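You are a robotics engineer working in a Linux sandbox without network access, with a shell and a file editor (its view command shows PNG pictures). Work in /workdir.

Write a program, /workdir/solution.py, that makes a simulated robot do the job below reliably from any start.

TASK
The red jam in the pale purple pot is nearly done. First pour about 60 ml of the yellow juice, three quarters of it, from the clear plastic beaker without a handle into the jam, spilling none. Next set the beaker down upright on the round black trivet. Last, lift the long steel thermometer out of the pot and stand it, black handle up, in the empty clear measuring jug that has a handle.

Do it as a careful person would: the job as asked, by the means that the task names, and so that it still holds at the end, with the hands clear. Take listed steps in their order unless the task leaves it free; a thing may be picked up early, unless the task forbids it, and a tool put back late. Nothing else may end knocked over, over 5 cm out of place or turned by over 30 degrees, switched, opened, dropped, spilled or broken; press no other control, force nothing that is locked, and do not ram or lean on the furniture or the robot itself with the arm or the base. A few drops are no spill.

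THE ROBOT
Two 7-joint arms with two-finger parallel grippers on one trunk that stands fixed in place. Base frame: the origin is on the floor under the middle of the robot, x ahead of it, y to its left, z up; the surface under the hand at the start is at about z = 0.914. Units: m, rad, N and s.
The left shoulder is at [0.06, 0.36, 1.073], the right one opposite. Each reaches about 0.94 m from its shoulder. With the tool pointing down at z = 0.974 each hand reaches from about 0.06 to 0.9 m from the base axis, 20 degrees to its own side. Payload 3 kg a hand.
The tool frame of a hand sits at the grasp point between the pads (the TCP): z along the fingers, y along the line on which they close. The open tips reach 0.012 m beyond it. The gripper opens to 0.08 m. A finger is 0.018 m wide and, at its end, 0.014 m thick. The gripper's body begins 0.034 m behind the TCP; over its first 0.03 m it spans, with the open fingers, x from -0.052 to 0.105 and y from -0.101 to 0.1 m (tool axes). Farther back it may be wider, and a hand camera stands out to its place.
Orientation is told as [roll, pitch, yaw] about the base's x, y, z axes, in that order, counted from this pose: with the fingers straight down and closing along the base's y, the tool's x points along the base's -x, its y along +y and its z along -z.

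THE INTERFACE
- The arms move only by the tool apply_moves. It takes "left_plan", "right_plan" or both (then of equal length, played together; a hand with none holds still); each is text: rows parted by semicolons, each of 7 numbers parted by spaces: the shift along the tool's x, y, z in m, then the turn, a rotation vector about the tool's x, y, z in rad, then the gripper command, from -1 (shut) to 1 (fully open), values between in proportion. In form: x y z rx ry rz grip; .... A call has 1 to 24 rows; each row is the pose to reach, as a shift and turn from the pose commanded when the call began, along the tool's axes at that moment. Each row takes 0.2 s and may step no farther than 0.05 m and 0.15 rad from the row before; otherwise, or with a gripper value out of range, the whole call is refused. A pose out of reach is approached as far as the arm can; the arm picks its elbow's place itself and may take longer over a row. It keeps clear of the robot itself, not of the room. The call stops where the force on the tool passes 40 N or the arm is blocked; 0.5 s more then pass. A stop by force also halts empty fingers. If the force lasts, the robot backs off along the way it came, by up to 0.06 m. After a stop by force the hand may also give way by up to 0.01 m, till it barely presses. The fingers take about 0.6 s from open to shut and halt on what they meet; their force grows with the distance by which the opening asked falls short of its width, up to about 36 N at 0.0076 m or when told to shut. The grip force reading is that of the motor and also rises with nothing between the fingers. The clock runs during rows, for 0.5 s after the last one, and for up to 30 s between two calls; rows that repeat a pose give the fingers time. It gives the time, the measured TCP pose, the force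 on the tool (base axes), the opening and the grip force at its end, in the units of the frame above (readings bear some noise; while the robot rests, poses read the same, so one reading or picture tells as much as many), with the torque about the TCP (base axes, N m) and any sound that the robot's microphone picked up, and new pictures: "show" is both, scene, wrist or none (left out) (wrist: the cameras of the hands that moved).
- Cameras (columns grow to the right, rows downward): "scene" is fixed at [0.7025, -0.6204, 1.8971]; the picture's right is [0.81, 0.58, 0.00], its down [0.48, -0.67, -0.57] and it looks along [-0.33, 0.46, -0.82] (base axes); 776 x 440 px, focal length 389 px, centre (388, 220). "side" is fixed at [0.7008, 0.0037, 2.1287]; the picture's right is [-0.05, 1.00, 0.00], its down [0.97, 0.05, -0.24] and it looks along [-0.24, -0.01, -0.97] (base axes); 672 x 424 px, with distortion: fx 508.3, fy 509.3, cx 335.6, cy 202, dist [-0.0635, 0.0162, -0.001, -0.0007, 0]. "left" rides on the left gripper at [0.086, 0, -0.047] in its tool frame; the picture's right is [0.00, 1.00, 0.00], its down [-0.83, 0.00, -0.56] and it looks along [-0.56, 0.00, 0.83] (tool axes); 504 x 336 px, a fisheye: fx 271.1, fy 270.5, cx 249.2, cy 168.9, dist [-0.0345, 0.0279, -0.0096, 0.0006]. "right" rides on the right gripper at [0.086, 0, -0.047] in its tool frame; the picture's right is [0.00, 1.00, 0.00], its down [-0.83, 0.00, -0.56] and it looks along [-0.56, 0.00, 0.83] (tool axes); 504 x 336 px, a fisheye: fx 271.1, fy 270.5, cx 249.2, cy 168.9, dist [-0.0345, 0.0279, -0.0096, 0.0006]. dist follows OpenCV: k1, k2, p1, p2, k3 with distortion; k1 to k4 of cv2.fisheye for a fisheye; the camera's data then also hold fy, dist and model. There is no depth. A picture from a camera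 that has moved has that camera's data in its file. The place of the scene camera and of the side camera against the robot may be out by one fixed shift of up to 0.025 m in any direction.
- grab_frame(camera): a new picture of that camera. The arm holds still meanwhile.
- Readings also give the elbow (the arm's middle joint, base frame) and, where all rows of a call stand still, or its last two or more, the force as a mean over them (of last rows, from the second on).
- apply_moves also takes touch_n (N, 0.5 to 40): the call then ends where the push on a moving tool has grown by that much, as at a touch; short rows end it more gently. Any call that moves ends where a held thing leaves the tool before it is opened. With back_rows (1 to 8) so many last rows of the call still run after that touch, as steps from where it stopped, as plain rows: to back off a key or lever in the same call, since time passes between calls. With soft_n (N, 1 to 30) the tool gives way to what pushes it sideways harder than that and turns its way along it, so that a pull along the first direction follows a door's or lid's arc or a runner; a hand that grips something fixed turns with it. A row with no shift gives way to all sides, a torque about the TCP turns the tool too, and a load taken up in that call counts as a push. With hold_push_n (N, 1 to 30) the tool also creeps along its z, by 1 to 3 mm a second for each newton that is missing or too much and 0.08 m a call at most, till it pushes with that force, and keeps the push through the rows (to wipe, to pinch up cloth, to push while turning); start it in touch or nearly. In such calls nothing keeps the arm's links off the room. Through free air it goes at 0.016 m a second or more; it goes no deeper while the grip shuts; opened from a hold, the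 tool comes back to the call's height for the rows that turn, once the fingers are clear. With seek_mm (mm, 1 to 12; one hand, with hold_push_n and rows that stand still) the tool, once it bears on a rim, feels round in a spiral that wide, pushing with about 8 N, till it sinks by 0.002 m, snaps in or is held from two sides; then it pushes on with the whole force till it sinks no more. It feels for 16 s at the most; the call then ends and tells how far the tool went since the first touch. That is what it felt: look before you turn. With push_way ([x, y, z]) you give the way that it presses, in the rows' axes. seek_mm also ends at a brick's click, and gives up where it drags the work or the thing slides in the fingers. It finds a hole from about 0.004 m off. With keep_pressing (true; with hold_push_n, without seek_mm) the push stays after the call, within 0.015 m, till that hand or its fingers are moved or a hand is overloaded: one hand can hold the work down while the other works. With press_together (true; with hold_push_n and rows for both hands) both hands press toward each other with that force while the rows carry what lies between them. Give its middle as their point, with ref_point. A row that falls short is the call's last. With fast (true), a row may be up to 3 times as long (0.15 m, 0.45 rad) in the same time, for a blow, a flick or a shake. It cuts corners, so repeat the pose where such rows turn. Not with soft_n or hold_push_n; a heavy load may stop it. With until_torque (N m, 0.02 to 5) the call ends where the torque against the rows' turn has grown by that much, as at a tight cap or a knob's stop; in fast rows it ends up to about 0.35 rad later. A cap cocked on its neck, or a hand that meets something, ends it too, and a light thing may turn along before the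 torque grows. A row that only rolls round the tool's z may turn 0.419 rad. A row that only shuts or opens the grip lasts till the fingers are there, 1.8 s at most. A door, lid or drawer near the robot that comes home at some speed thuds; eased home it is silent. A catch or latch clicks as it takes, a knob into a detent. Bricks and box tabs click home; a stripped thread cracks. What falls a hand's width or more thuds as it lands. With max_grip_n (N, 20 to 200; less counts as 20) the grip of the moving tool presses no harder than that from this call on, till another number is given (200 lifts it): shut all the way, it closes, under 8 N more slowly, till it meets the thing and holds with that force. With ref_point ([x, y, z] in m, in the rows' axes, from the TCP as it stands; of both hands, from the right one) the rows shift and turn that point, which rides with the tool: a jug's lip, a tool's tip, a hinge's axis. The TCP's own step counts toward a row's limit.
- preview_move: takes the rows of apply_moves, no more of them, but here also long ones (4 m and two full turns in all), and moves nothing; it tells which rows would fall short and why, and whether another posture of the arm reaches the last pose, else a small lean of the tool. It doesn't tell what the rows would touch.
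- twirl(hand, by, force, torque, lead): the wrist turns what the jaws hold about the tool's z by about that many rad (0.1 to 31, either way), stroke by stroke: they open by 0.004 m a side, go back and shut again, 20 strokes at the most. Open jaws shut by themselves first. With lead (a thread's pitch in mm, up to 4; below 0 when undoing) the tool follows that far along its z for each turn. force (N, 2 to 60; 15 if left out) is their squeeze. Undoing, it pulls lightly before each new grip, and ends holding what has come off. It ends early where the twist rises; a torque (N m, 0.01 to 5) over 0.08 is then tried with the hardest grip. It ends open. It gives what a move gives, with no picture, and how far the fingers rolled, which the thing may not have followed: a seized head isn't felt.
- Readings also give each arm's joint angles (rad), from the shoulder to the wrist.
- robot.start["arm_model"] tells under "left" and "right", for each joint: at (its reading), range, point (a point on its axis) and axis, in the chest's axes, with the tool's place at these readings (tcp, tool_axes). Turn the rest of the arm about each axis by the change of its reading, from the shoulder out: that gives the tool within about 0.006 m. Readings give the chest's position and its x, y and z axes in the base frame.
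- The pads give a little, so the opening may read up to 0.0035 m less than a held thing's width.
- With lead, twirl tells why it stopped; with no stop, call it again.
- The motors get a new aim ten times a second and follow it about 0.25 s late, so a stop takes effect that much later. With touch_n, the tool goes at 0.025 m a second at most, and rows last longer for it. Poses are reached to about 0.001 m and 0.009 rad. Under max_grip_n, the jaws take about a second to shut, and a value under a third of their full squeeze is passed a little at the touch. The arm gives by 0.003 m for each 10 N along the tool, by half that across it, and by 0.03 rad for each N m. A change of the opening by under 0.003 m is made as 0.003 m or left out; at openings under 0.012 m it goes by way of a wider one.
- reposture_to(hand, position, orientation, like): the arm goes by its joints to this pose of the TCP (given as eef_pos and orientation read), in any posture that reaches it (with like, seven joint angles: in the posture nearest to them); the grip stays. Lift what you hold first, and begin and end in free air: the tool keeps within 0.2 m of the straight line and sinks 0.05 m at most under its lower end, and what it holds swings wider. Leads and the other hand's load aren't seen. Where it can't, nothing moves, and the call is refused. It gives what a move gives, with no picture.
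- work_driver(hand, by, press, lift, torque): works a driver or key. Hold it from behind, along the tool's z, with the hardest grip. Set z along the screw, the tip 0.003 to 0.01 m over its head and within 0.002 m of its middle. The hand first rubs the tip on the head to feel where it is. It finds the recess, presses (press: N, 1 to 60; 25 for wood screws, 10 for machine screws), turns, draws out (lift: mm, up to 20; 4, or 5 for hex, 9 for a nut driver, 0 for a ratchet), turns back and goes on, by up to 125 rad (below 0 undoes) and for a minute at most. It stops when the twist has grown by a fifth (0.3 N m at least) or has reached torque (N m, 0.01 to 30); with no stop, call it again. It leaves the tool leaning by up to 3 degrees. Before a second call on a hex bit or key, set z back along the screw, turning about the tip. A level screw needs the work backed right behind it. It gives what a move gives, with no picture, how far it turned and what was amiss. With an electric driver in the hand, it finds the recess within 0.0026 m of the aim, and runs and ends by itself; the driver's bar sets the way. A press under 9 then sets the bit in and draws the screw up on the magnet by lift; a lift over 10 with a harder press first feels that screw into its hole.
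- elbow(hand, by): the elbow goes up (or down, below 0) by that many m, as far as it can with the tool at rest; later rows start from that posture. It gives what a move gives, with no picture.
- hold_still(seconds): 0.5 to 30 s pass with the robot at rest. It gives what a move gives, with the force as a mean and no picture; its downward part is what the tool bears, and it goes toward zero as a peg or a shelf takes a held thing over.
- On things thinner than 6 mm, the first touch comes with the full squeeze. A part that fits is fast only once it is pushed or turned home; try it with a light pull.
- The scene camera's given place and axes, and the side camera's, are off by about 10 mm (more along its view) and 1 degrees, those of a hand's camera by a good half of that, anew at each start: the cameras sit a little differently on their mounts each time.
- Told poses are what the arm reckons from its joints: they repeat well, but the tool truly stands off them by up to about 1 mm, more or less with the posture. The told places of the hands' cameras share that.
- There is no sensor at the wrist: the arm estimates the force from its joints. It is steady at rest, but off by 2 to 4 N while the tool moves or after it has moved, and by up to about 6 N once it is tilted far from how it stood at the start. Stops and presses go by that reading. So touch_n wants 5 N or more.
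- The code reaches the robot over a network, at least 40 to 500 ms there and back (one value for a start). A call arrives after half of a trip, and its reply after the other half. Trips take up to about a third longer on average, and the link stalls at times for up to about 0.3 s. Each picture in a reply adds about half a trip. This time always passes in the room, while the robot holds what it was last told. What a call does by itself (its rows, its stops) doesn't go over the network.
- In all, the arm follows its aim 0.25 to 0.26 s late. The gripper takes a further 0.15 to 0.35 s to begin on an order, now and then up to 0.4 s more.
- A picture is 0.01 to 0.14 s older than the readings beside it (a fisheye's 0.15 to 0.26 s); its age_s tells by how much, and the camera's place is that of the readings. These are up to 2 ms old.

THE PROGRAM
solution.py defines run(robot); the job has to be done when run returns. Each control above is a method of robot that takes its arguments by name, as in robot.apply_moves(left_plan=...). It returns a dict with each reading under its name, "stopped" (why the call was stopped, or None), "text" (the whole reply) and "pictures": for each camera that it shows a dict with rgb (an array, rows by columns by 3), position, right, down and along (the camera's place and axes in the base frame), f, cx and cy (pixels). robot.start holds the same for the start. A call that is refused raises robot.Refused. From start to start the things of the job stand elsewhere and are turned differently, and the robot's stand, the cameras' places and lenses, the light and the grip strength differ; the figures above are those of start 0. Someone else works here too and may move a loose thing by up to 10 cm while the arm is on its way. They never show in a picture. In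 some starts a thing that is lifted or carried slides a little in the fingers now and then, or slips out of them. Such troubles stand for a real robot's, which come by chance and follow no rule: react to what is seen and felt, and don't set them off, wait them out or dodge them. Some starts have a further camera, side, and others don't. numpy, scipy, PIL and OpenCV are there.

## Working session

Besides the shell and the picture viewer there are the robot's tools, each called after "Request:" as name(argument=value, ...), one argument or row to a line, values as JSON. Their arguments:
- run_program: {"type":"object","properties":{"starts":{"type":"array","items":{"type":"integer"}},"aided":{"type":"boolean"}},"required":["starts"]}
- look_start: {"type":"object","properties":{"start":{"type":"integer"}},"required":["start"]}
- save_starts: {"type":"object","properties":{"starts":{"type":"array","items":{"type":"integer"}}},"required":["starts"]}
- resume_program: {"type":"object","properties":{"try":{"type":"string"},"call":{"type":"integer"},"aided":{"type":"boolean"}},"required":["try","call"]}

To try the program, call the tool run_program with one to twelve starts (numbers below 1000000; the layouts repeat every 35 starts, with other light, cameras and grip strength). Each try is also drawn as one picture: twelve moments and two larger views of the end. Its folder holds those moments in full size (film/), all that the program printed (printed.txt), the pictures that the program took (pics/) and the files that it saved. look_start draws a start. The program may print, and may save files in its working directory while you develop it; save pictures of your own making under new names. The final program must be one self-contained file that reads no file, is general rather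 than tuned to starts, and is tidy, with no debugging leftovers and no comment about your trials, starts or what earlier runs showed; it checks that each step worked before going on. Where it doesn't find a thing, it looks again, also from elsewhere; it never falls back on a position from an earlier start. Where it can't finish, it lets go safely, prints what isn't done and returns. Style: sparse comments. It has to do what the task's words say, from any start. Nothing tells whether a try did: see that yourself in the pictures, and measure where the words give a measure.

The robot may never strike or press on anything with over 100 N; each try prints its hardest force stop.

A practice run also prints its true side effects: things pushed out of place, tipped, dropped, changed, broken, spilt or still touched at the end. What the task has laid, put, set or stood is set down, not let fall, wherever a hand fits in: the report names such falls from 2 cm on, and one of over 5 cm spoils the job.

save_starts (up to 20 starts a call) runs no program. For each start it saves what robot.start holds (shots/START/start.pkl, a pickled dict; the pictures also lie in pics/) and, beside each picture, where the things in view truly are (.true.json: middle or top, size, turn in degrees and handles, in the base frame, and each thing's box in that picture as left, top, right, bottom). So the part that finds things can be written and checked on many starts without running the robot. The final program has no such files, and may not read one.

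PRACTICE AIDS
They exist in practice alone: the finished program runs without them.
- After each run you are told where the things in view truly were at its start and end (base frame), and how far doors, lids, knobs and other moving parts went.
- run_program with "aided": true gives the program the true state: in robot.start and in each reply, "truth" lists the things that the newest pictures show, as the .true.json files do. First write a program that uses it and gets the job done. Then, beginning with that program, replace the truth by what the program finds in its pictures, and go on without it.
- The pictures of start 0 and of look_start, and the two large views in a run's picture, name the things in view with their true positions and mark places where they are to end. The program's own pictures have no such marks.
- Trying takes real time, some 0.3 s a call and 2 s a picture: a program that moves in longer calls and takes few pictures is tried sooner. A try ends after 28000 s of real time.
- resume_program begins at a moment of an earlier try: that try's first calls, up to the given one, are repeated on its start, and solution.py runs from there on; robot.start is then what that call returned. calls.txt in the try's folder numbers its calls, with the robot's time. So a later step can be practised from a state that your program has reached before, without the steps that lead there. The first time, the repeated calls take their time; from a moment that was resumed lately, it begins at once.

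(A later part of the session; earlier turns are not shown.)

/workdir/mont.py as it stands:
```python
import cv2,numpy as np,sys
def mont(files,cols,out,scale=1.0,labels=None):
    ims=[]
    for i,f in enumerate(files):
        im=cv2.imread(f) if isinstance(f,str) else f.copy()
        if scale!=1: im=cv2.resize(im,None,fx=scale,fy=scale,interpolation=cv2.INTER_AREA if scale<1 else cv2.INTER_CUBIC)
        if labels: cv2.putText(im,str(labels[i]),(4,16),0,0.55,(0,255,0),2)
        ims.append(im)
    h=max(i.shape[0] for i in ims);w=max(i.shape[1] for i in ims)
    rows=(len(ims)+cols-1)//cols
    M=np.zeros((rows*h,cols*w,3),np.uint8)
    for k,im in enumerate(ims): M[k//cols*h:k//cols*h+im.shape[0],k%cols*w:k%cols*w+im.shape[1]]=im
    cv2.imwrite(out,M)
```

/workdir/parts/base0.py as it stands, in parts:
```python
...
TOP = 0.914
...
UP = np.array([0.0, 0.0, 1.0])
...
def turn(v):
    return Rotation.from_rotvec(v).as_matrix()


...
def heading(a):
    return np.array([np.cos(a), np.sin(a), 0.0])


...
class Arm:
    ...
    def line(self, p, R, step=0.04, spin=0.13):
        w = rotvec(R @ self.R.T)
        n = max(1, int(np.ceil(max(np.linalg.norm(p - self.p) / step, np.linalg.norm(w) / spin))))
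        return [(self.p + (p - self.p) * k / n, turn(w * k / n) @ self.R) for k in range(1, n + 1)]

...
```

Request:
run_program(
  starts=[0],
  aided=true,
)

```text
start 0: the program ran to its end; ended at 47 s after 44 calls; force stops 0; side effects: none; picture: runs/004_start0/film.png
truly, at the start (base frame, m): measuring beaker middle [0.409, 0.172, 0.965], turned -84.0 degrees; jam pot middle [0.549, -0.129, 0.975], turned 3.0 degrees; trivet top [0.448, 0.469, 0.932], turned -57.0 degrees; jam thermometer middle [0.586, 0.004, 1.08], turned -16.0 degrees; measuring jug top [0.501, -0.487, 0.918], turned -166.0 degrees; dotted spatula middle [0.448, -0.166, 1.015], turned 111.0 degrees; thermometer clip middle [0.59, 0.004, 1.024], turned to -7.7 degrees (shut -19.0, open 25.0)
truly, at the end (base frame, m): measuring beaker middle [0.409, 0.172, 0.965], turned -84.0 degrees; jam pot middle [0.549, -0.129, 0.975], turned 3.0 degrees; trivet top [0.448, 0.469, 0.932], turned -57.0 degrees; jam thermometer middle [0.586, 0.004, 1.08], turned -16.0 degrees; measuring jug top [0.501, -0.487, 0.918], turned -166.0 degrees; thermometer clip middle [0.59, 0.004, 1.024], turned to -7.7 degrees (shut -19.0, open 25.0); dotted spatula middle [0.448, -0.166, 1.015], turned 111.0 degrees; trivet middle [0.448, 0.469, 0.923], turned -57.0 degrees; dial middle [0.805, 0.065, 0.962], turned to 0.0 degrees (shut 0.0, open 355.0); jar lid middle [0.795, 0.18, 0.994], turned -80.0 degrees
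truly, parts that move: thermometer clip turns from -19 (shut) to 25 (open) degrees: -7.7 at the start, -7.7 to -7.7 on the way, -7.7 at the end; dial turns from 0 (shut) to 355 (open) degrees: 0 at the start, 0 to 0 on the way, 0 at the end; drawer cabinet top drawer slides from 0 (shut) to 400 (open) mm: 0 at the start, 0 to 0 on the way, 0 at the end; kitchen scale tare button slides from 0 (shut) to 2 (open) mm: -0 at the start, -0 to -0 on the way, -0 at the end; wide cabinet drawer slides from 0 (shut) to 400 (open) mm: 0 at the start, 0 to 0 on the way, 0 at the end
 [0.122, 0.122], 'yaw': -57.0}, {'name': 'jam thermometer', 'centre': [0.586, 0.004, 1.08], 'size': [0.07, 0.024, 0.327], 'yaw': -16.0, 'tilt': 8, 'foot_top_z': [0.917, 1.244]}, {'name': 'measuring jug', 'top': [0.501, -0.487, 0.918], 'size': [0.072, 0.072], 'yaw': -166.0}, {'name': 'trivet', 'centre': [0.448, 0.469, 0.923], 'size': [0.18, 0.18, 0.018], 'yaw': -57.0, 'tilt': 0, 'foot_top_z': [0.914, 0.932]}, {'name': 'measuring jug', 'centre': [0.487, -0.491, 0.986], 'size': [0.173, 0.12, 0.145], 'yaw': -166.0, 'tilt': 0, 'foot_top_z': [0.914, 1.059], 'handles': [[0.409, -0.51, 0.994]]}, {'name': 'thermometer clip', 'centre': [0.59, 0.004, 1.024], 'moves': 'turns', 'axis': [0.96, -0.28, 0.0], 'pivot': [0.592, 0.009, 1.046], 'now': -7.7, 'shut_open': [-19.0, 25.0]}, {'name': 'spoon rest', 'centre': [0.725, 0.4, 0.928], 'size': [0.218, 0.095, 0.028], 'yaw': -6.0, 'tilt': 0, 'foot_top_z': [0.914, 0.942]}, {'name': 'dotted spatula', 'centre': [0.448, -0.166, 1.015], 'size': [0.052, 0.01, 0.25], 'yaw': 111.0, 'tilt': 40, 'foot_top_z': [0.916, 1.114]}, {'name': 'jar lid', 'centre': [0.795, 0.18, 0.994], 'size': [0.07, 0.07, 0.015], 'yaw': -80.0, 'tilt': 0, 'foot_top_z': [0.986, 1.001]}, {'name': 'open canning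 jar', 'centre': [0.795, 0.28, 0.956], 'size': [0.068, 0.068, 0.084], 'yaw': -60.0, 'tilt': 0, 'foot_top_z': [0.914, 0.998]}]
right [ 0.525  -0.4906  1.2509] [ 0.099  0.18  -0.358  1.353 -0.098  2.161 -0.302] dict_keys(['stopped', 'text', 'taken', 'truth', 'pictures'])
right [ 0.5203 -0.4908  1.1431] [ 0.105  0.082 -0.344  1.747 -0.094  1.815 -0.244] dict_keys(['stopped', 'text', 'taken', 'truth', 'pictures'])
right [ 0.4082 -0.4904  1.1874] [ 0.087 -0.634 -0.339  2.334 -0.204  1.424 -0.159] dict_keys(['stopped', 'text', 'taken', 'truth', 'pictures'])
right [ 0.3989 -0.4145  1.1682] [-0.075 -0.801 -0.024  2.569 -0.133  1.218  0.646] dict_keys(['stopped', 'text', 'taken', 'truth', 'pictures'])
right [ 0.3993 -0.5672  1.1677] [ 0.276 -0.757 -0.7    2.365 -0.312  1.309 -0.93 ] dict_keys(['stopped', 'text', 'taken', 'truth', 'pictures'])
right [ 0.554  -0.1075  1.3381] [ 0.506 -0.113 -0.12   1.595  0.267  1.435 -0.911] dict_keys(['stopped', 'text', 'taken', 'truth', 'pictures'])
right [ 0.5663 -0.0686  1.271 ] [ 0.532 -0.166 -0.12   1.908  0.527  1.037 -1.07 ] dict_keys(['stopped', 'text', 'taken', 'truth', 'pictures'])
right [ 0.5124 -0.0257  1.2712] [ 0.393 -0.332  0.227  2.133  0.019  0.71   0.098] dict_keys(['stopped', 'text', 'taken', 'truth', 'pictures'])
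```

```bash
cd /workdir; ls -R runs/004_start0 | head -70; head -c 1500 runs/004_start0/calls.txt; grep -v "^\[" runs/004_start0/printed.txt | cut -c1-400; python3 -c "
from mont import *
import glob
f=sorted(glob.glob('runs/004_start0/pics/*_left.png'))[-5:]
mont(f,3,'v/a.png',1.3)
f=sorted(glob.glob('runs/004_start0/pics/*_right.png'))[-8:]
mont(f,3,'v/b.png',1.3)
"
```

```text
runs/004_start0:
calls.txt
film
film.png
pics
printed.txt
solution.py

runs/004_start0/film:
00_0s.png
01_5s.png
02_11s.png
03_17s.png
04_23s.png
05_28s.png
06_28s.png
07_34s.png
08_40s.png
09_45s.png
10_46s.png
11_47s.png

runs/004_start0/pics:
000_left.json
000_left.png
000_right.json
000_right.png
000_scene.json
000_scene.png
000_side.json
000_side.png
006_left.json
006_left.png
009_left.json
009_left.png
013_left.json
013_left.png
016_left.json
016_left.png
020_left.json
020_left.png
025_right.json
025_right.png
028_right.json
028_right.png
032_right.json
032_right.png
035_right.json
035_right.png
039_right.json
039_right.png
044_right.json
044_right.png
047_right.json
047_right.png
051_right.json
051_right.png
052_scene.json
052_scene.png
1 2.1 s apply_moves
2 3.3 s apply_moves
3 5.3 s apply_moves
4 6.3 s hold_still
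5 6.4 s grab_frame
6 7.5 s apply_moves
7 8.6 s hold_still
8 8.6 s grab_frame
9 9.8 s apply_moves
10 10.8 s hold_still
11 10.9 s grab_frame
12 13.3 s apply_moves
13 14.3 s hold_still
14 14.4 s grab_frame
15 15.6 s apply_moves
16 16.6 s hold_still
17 16.7 s grab_frame
18 19.2 s apply_moves
19 21.5 s apply_moves
20 22.6 s hold_still
21 22.6 s grab_frame
22 23.9 s apply_moves
23 25.0 s hold_still
24 25.0 s grab_frame
25 27.1 s apply_moves
26 28.2 s hold_still
27 28.2 s grab_frame
28 30.0 s apply_moves
29 31.0 s hold_still
30 31.1 s grab_frame
31 34.0 s apply_moves
32 35.0 s hold_still
33 35.0 s grab_frame
34 37.2 s apply_moves
35 40.0 s apply_moves
36 41.0 s hold_still
37 41.0 s grab_frame
38 42.3 s apply_moves
39 43.4 s hold_still
40 43.4 s grab_frame
41 45.3 s apply_moves
42 46.4 s hold_still
43 46.4 s grab_frame
44 46.5 s grab_frame
left [0.4473 0.1717 1.1291] [ 0.195 -0.052  0.155  1.948  0.197  1.778  0.339] dict_keys(['stopped', 'text', 'taken', 'truth', 'pictures'])
left [0.4189 0.1725 1.0678] [ 0.222 -0.295  0.197  2.358  0.161  1.311  0.344] dict_keys(['stopped', 'text', 'taken', 'truth', 'pictures'])
left [0.3705 0.1716 1.08  ] [ 0.267 -0.665  0.279  2.67   0.143  1.035  0.429] dict_keys(['stopped', 'text', 'taken', 'truth', 'pictures'])
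left [0.3771 0.2253 1.0904] [ 0.492 -0.766 -0.133  2.742  0.03   1.012 -0.677] dict_keys(['stopped', 'text', 'taken', 'truth', 'pictures'])
left [0.3703 0.2753 1.08  ] [ 0.499 -0.958 -0.414  2.889  0.063  0.92  -1.047] dict_keys(['stopped', 'text', 'taken', 'truth', 'pictures'])
taken [{'name': 'measuring beaker', 'centre': [0.409, 0.172, 0.965], 'size': [0.088, 0.086, 0.102], 'yaw': -84.0, 'tilt': 0, 'foot_top_z': [0.914, 1.016]}, {'name': 'jam pot', 'centre': [0.549, -0.129, 0.975], 'size': [0.368, 0.274, 0.122], 'yaw': 3.0, 'tilt': 0, 'foot_top_z': [0.914, 1.036], 'handles': [[0.725, -0.107, 1.027], [0.373, -0.151, 1.027]]}, {'name': 'trivet', 'top': [0.448, 0.469, 0.9
right [ 0.525  -0.4906  1.2509] [ 0.099  0.18  -0.358  1.353 -0.098  2.161 -0.302] dict_keys(['stopped', 'text', 'taken', 'truth', 'pictures'])
right [ 0.5203 -0.4908  1.1431] [ 0.105  0.082 -0.344  1.747 -0.094  1.815 -0.244] dict_keys(['stopped', 'text', 'taken', 'truth', 'pictures'])
right [ 0.4082 -0.4904  1.1874] [ 0.087 -0.634 -0.339  2.334 -0.204  1.424 -0.159] dict_keys(['stopped', 'text', 'taken', 'truth', 'pictures'])
right [ 0.3989 -0.4145  1.1682] [-0.075 -0.801 -0.024  2.569 -0.133  1.218  0.646] dict_keys(['stopped', 'text', 'taken', 'truth', 'pictures'])
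right [ 0.3993 -0.5672  1.1677] [ 0.276 -0.757 -0.7    2.365 -0.312  1.309 -0.93 ] dict_keys(['stopped', 'text', 'taken', 'truth', 'pictures'])
right [ 0.554  -0.1075  1.3381] [ 0.506 -0.113 -0.12   1.595  0.267  1.435 -0.911] dict_keys(['stopped', 'text', 'taken', 'truth', 'pictures'])
right [ 0.5663 -0.0686  1.271 ] [ 0.532 -0.166 -0.12   1.908  0.527  1.037 -1.07 ] dict_keys(['stopped', 'text', 'taken', 'truth', 'pictures'])
right [ 0.5124 -0.0257  1.2712] [ 0.393 -0.332  0.227  2.133  0.019  0.71   0.098] dict_keys(['stopped', 'text', 'taken', 'truth', 'pictures'])
```

View /workdir/v/a.png

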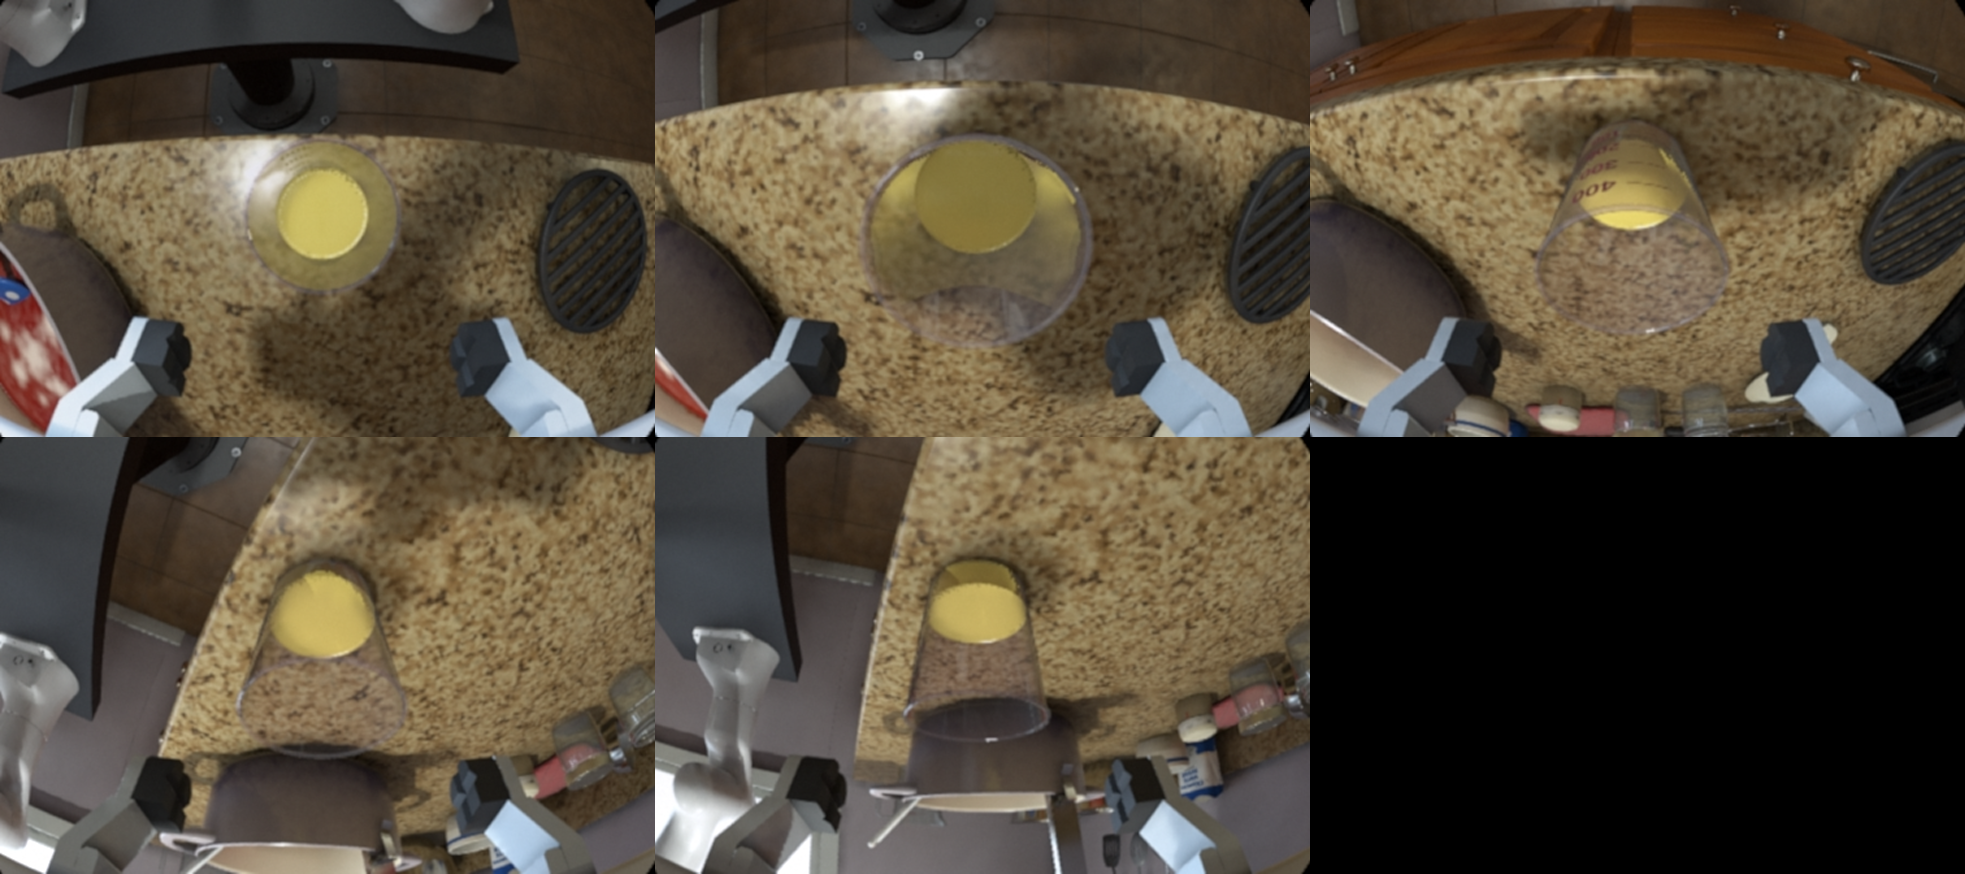

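View /workdir/v/b.png

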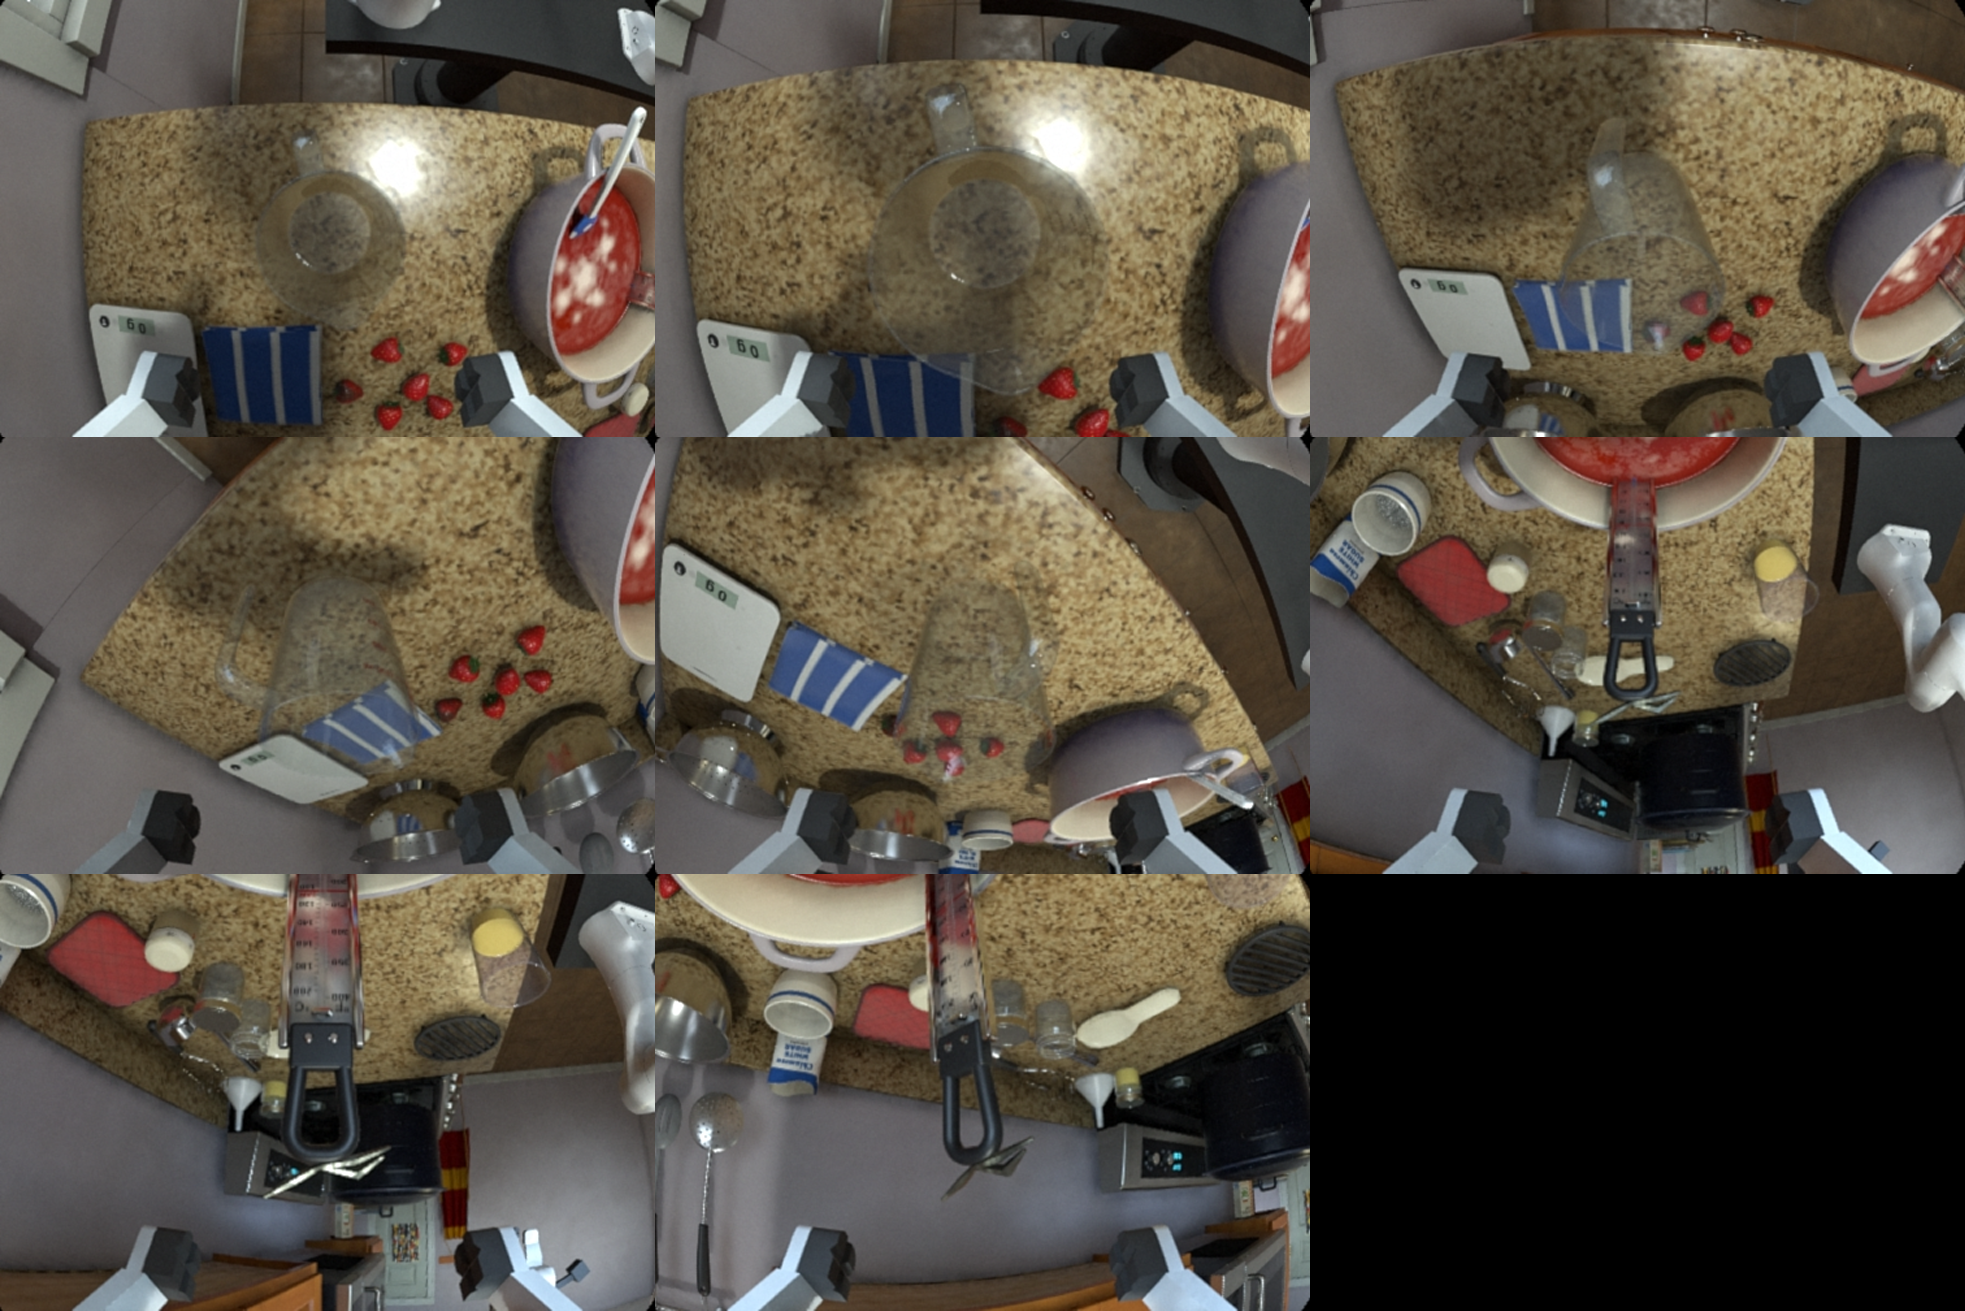

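```bash
cd /workdir; cat > parts/vis0.py <<'E'
from scipy.optimize import least_squares


class View:
    """A picture with its camera; `fix` is the shift and turn of the camera on its mount."""

    def __init__(self, pic, fix=None):
        self.pic, self.rgb = pic, np.asarray(pic["rgb"])
        self.h, self.w = self.rgb.shape[:2]
        self.f = np.array([pic["f"], pic.get("fy", pic["f"])], float)
        self.c = np.array([pic["cx"], pic["cy"]], float)
        self.k = np.array(pic.get("dist", [0, 0, 0, 0, 0]), float)
        self.fisheye = pic.get("model") == "fisheye"
        self.told_at = np.array(pic["position"], float)
        self.told_axes = Rotation.from_matrix(np.stack([pic["right"], pic["down"], pic["along"]], 1)).as_matrix()
        self.mount(np.zeros(6) if fix is None else fix)

    def mount(self, fix):
        self.at = self.told_at + self.told_axes @ fix[:3]
        self.axes = self.told_axes @ turn(fix[3:6])
        return self

    def bend(self, t):
        k, s = self.k, t * t
        if self.fisheye:
            return t * (1 + s * (k[0] + s * (k[1] + s * (k[2] + s * k[3]))))
        s = np.minimum(s, 1.5)
        return t * (1 + s * (k[0] + s * k[1]))

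    def project(self, points):
        q = (np.asarray(points, float) - self.at) @ self.axes
        r = np.hypot(q[..., 0], q[..., 1]) + 1e-12
        t = np.minimum(np.arctan2(r, q[..., 2]), 1.4)
        return q[..., :2] * (self.bend(t if self.fisheye else np.tan(t)) / r)[..., None] * self.f + self.c

    def rays(self, uv):
        m = (np.asarray(uv, float) - self.c) / self.f
        r = np.linalg.norm(m, axis=-1) + 1e-12
        t = r.copy()
        for _ in range(6):
            t = t + r - self.bend(t)
        t = t if self.fisheye else np.arctan(t)
        return np.concatenate([m * (np.sin(t) / r)[..., None], np.cos(t)[..., None]], -1) @ self.axes.T

    def on_level(self, uv, z):
        d = self.rays(uv)
        return self.at + d * ((z - self.at[2]) / np.minimum(d[..., 2], -1e-3))[..., None]

    def inside(self, uv, margin=2):
        u, v = uv[..., 0], uv[..., 1]
        return (u > margin) & (v > margin) & (u < self.w - 1 - margin) & (v < self.h - 1 - margin)

    def sample(self, image, points):
        uv = self.project(points).astype(np.float32)
        flat = uv.reshape(-1, 2)
        grid = np.resize(flat, (-(-len(flat) // 1000), 1000, 2))
        out = cv2.remap(image, grid, None, cv2.INTER_LINEAR, borderMode=cv2.BORDER_REPLICATE)
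        out = out.reshape((-1,) + image.shape[2:])[:len(flat)]
        return out.reshape(uv.shape[:-1] + image.shape[2:]), self.inside(uv)


def level_grid(middle, half, step, z):
    xs = middle[0] + np.arange(-half[0], half[0] + step / 2, step)
    ys = middle[1] + np.arange(-half[1], half[1] + step / 2, step)
    X, Y = np.meshgrid(xs, ys, indexing="ij")
    return np.stack([X, Y, np.full_like(X, z)], -1)


def ring(middle, radius, n=90):
    a = np.arange(n) * 2 * np.pi / n
    return np.asarray(middle) + radius * np.stack([np.cos(a), np.sin(a), 0 * a], 1)


def counter_matches(a, b, step=0.002, reach=14, half=11):
    """Pixel pairs of the same specks of the counter in two views."""
    grid = level_grid((a.at + b.at) / 2 + [0.08, 0, 0], (0.36, 0.42), step, TOP)
    flat = []
    for v in (a, b):
        grey, ok = v.sample(cv2.cvtColor(v.rgb, cv2.COLOR_RGB2GRAY).astype(np.float32), grid)
        ok &= (v.at[2] - TOP) / np.linalg.norm(grid - v.at, axis=-1) > 0.55
        grey = np.log(grey + 8)
        flat.append((cv2.GaussianBlur(grey, (0, 0), 0.9) - cv2.GaussianBlur(grey, (0, 0), 4), ok))
    (A, oka), (B, okb) = flat
    m = half + reach
    pa, pb = [], []
    for i in range(m, A.shape[0] - m, 16):
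        for j in range(m, A.shape[1] - m, 16):
            box = np.s_[i - half:i + half + 1, j - half:j + half + 1]
            if not (oka[box].all() and okb[box].all()):
                continue
            score = cv2.matchTemplate(B[i - m:i + m + 1, j - m:j + m + 1], A[box], cv2.TM_CCOEFF_NORMED)
            r, c = np.unravel_index(score.argmax(), score.shape)
            if score[r, c] < 0.72 or min(r, c) < 1 or max(r, c) >= 2 * reach:
                continue
            rest = score.copy()
            rest[max(r - 2, 0):r + 3, max(c - 2, 0):c + 3] = 0
            if rest.max() > 0.8 * score[r, c]:
                continue
            shift = [k - reach + 0.5 * (s[0] - s[2]) / (s[0] - 2 * s[1] + s[2] - 1e-9)
                     for k, s in ((r, score[r - 1:r + 2, c]), (c, score[r, c - 1:c + 2]))]
            pa.append(grid[i, j])
            pb.append(grid[i, j] + step * np.r_[shift, 0])
    if len(pa) < 6:
        return None
    return a.project(pa), b.project(pb)


def find_mount(views, fix=np.zeros(6)):
    """The camera's shift and turn on its mount that make the counter's specks agree in all views."""
    prior = np.array([0.005] * 3 + [0.01] * 3)
    for reach in (14, 5):
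        for v in views:
            v.mount(fix)
        pairs = [(a, b, counter_matches(a, b, reach=reach)) for i, a in enumerate(views) for b in views[i + 1:i + 4]]
        pairs = [p for p in pairs if p[2] is not None]

        def misfit(x):
            for v in views:
                v.mount(x * prior)
            gaps = [(a.on_level(ua, TOP) - b.on_level(ub, TOP))[:, :2].ravel() for a, b, (ua, ub) in pairs]
            return np.concatenate([g / 0.0007 for g in gaps] + [x])

        sol = least_squares(misfit, fix / prior, loss="soft_l1")
        sol = least_squares(misfit, sol.x, loss="cauchy")
        fix = sol.x * prior
        print("mount", np.round(fix * 1000, 1), len(sol.fun) // 2, np.median(np.abs(sol.fun)) * 0.7)
    for v in views:
        v.mount(fix)
    return fix
E
cat > dev.py <<'E'
import glob,json,cv2,numpy as np,os
from mont import mont
def load(f):
    d=json.load(open(f[:-4]+'.json')); d['rgb']=cv2.imread(f)[...,::-1].copy(); return d
def pics(run,cam):
    r=glob.glob(f'runs/{run}*')[0]
    return [load(f) for f in sorted(glob.glob(f'{r}/pics/*_{cam}.png'))]
def canvas(v,s=3): return cv2.resize(v.rgb[...,::-1],None,fx=s,fy=s,interpolation=cv2.INTER_CUBIC)
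def dots(im,v,P,s=3,col=(0,255,0),r=1):
    for u in v.project(np.asarray(P).reshape(-1,3)):
        cv2.circle(im,(int(round((u[0]+.5)*s-.5)),int(round((u[1]+.5)*s-.5))),r,col,-1)
def crop(im,v,P,half,s=3):
    u=(v.project(P)*s).astype(int); im=cv2.copyMakeBorder(im,half,half,half,half,0)
    u=np.clip(u,0,[v.w*s,v.h*s])
    return im[u[1]:u[1]+2*half,u[0]:u[0]+2*half]
E
cat parts/base0.py parts/vis0.py > lib0.py; cat > t1.py <<'E'
from lib0 import *
from dev import *
import time
VL=[View(p) for p in pics('004','left')]; VR=[View(p) for p in pics('004','right')]
t=time.time(); fl=find_mount(VL); print(time.time()-t); fr=find_mount(VR)
find_mount(VL[:3]);find_mount(VL[3:]);find_mount(VR[:4]);find_mount(VR[3:])
for v in VL: v.mount(fl)
np.save('fix004.npy',[fl,fr])
ims=[]
b=np.array([0.409,0.172,0.914])
for v in VL[1:]:
    im=canvas(v,4)
    dots(im,v,ring(b+[0,0,0.102],0.043,40),4); dots(im,v,ring(b,0.028,30),4,(255,0,0)); dots(im,v,ring(b+[0,0,0.032],0.031,30),4,(0,0,255))
    ims.append(crop(im,v,b+[0,0,.055],330,4))
mont(ims,3,'v/a.png')
E
python3 t1.py
```

```text
mount [ 0.4  4.8  1.8 -1.6 10.6 -2. ] 542 0.2652204152311654
mount [ 0.5  4.7  1.7 -1.8 10.8 -2.2] 510 0.2262483526720149
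1.174269676208496
mount [-0.5 -5.6  2.5 -0.3 -2.3 -3.9] 1266 0.32247516018632516
mount [-0.4 -5.5  2.6 -0.1 -2.4 -3.9] 1250 0.3022170095904886
mount [ 2.   4.9  1.6 -3.2  9.6 -1.1] 241 0.20648553670706002
mount [ 3.1  4.6  1.4 -3.4  9.4 -0.9] 215 0.16786075653876797
mount [ 0.8  3.7  3.  -3.9  7.3  2.2] 68 0.13472128123093174
mount [ 0.9  3.9  2.2 -3.5  6.8  2.4] 62 0.10075237852918972
mount [-236.6   -6.4    2.2    1.1   -2.1   -5.6] 696 0.2336808995355155
mount [-252.9   -6.5    2.2    1.5   -2.2   -5.7] 690 0.2012190124045521
mount [-1.3 -6.3  2.5 -2.  -0.7 -1.9] 329 0.22174011910161548
mount [-1.2 -6.4  2.8 -2.1 -0.7 -2.3] 342 0.20175277932878155
```

View /workdir/v/a.png

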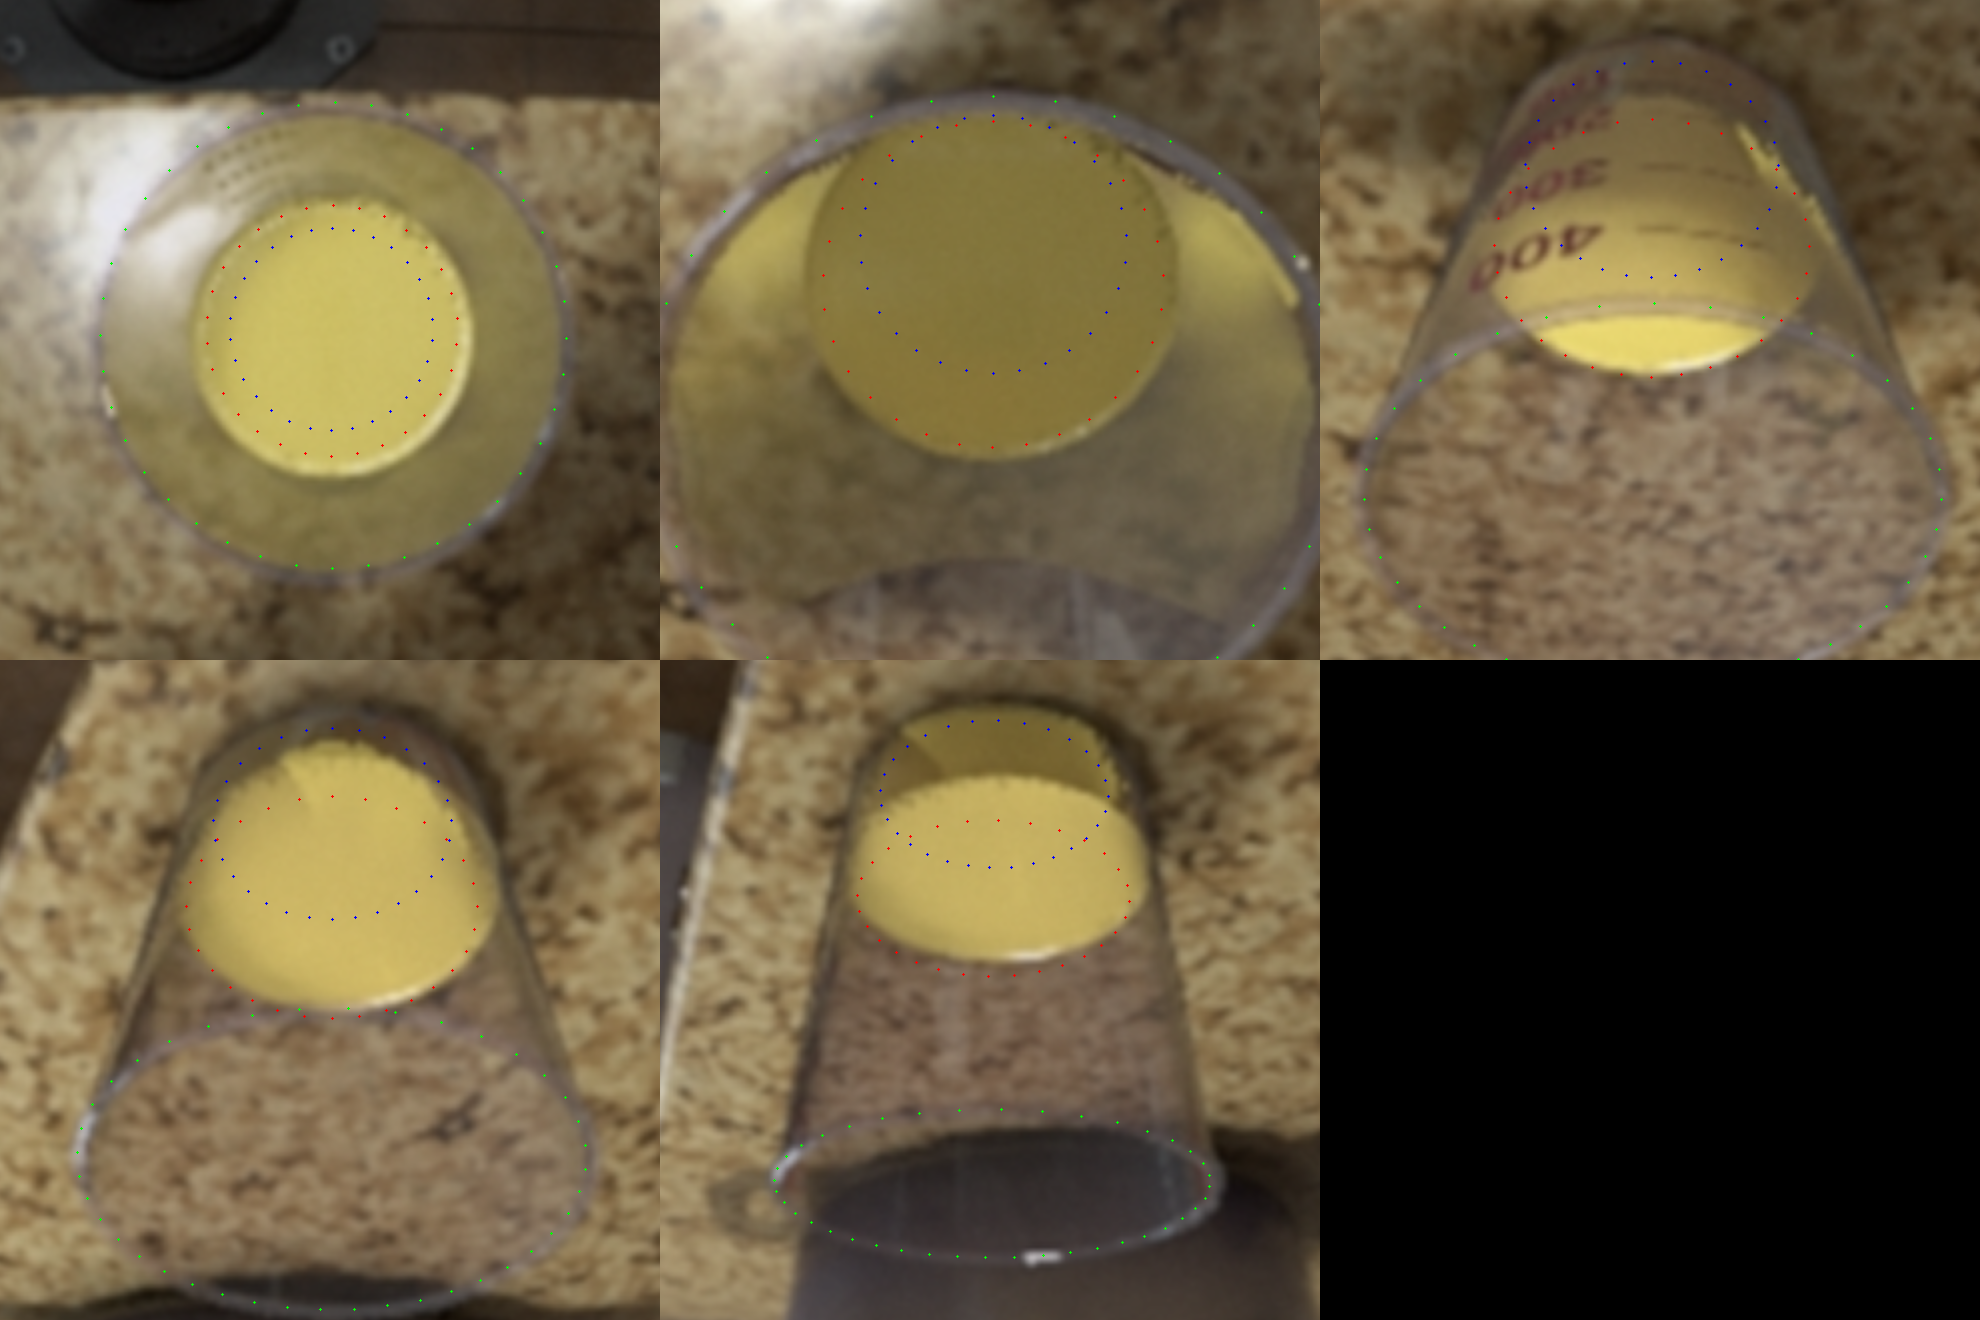

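```bash
cd /workdir; cat > t2.py <<'E'
from lib0 import *
from dev import *
fl,fr=np.load('fix004.npy')
VR=[View(p,fr) for p in pics('004','right')]
# thermometer frame
yaw=np.radians(-16);t=np.radians(8)
wx=heading(yaw);out=heading(yaw+np.pi/2);up=UP*np.cos(t)+out*np.sin(t);n=np.cross(up,wx)
c=np.array([0.586,0.004,1.08])
ims=[]
for v in VR[6:9]:
    a,b=np.meshgrid(np.arange(-.06,.06,.00025),np.arange(0.18,-.06,-.00025))
    P=c+a[...,None]*wx+b[...,None]*up-0.003*n
    im,ok=v.sample(v.rgb,P); im=im[...,::-1].copy()
    im=np.clip((im/255.)**.7*255,0,255).astype(np.uint8)
    for k in range(-6,18,2):
        y=int((0.18-k*.01)/.00025); cv2.line(im,(0,y),(30,y),(0,255,0),1); cv2.putText(im,str(k),(32,y+4),0,.4,(0,255,0))
    for k in range(-5,6): x=int((k*.01+.06)/.00025); cv2.line(im,(x,0),(x,20),(0,255,0),1)
    ims.append(im)
mont(ims,3,'v/a.png')
ims=[]
j=np.array([0.501,-0.487,0.914])
for v in VR[1:6]:
    im=canvas(v,3)
    dots(im,v,ring(j+[0,0,0.145],0.06,40),3); dots(im,v,ring(j,0.042,30),3,(255,0,0))
    ims.append(crop(im,v,j+[0,0,.08],310,3))
mont(ims,3,'v/b.png')
E
python3 t2.py
```

```text
(no output)
```

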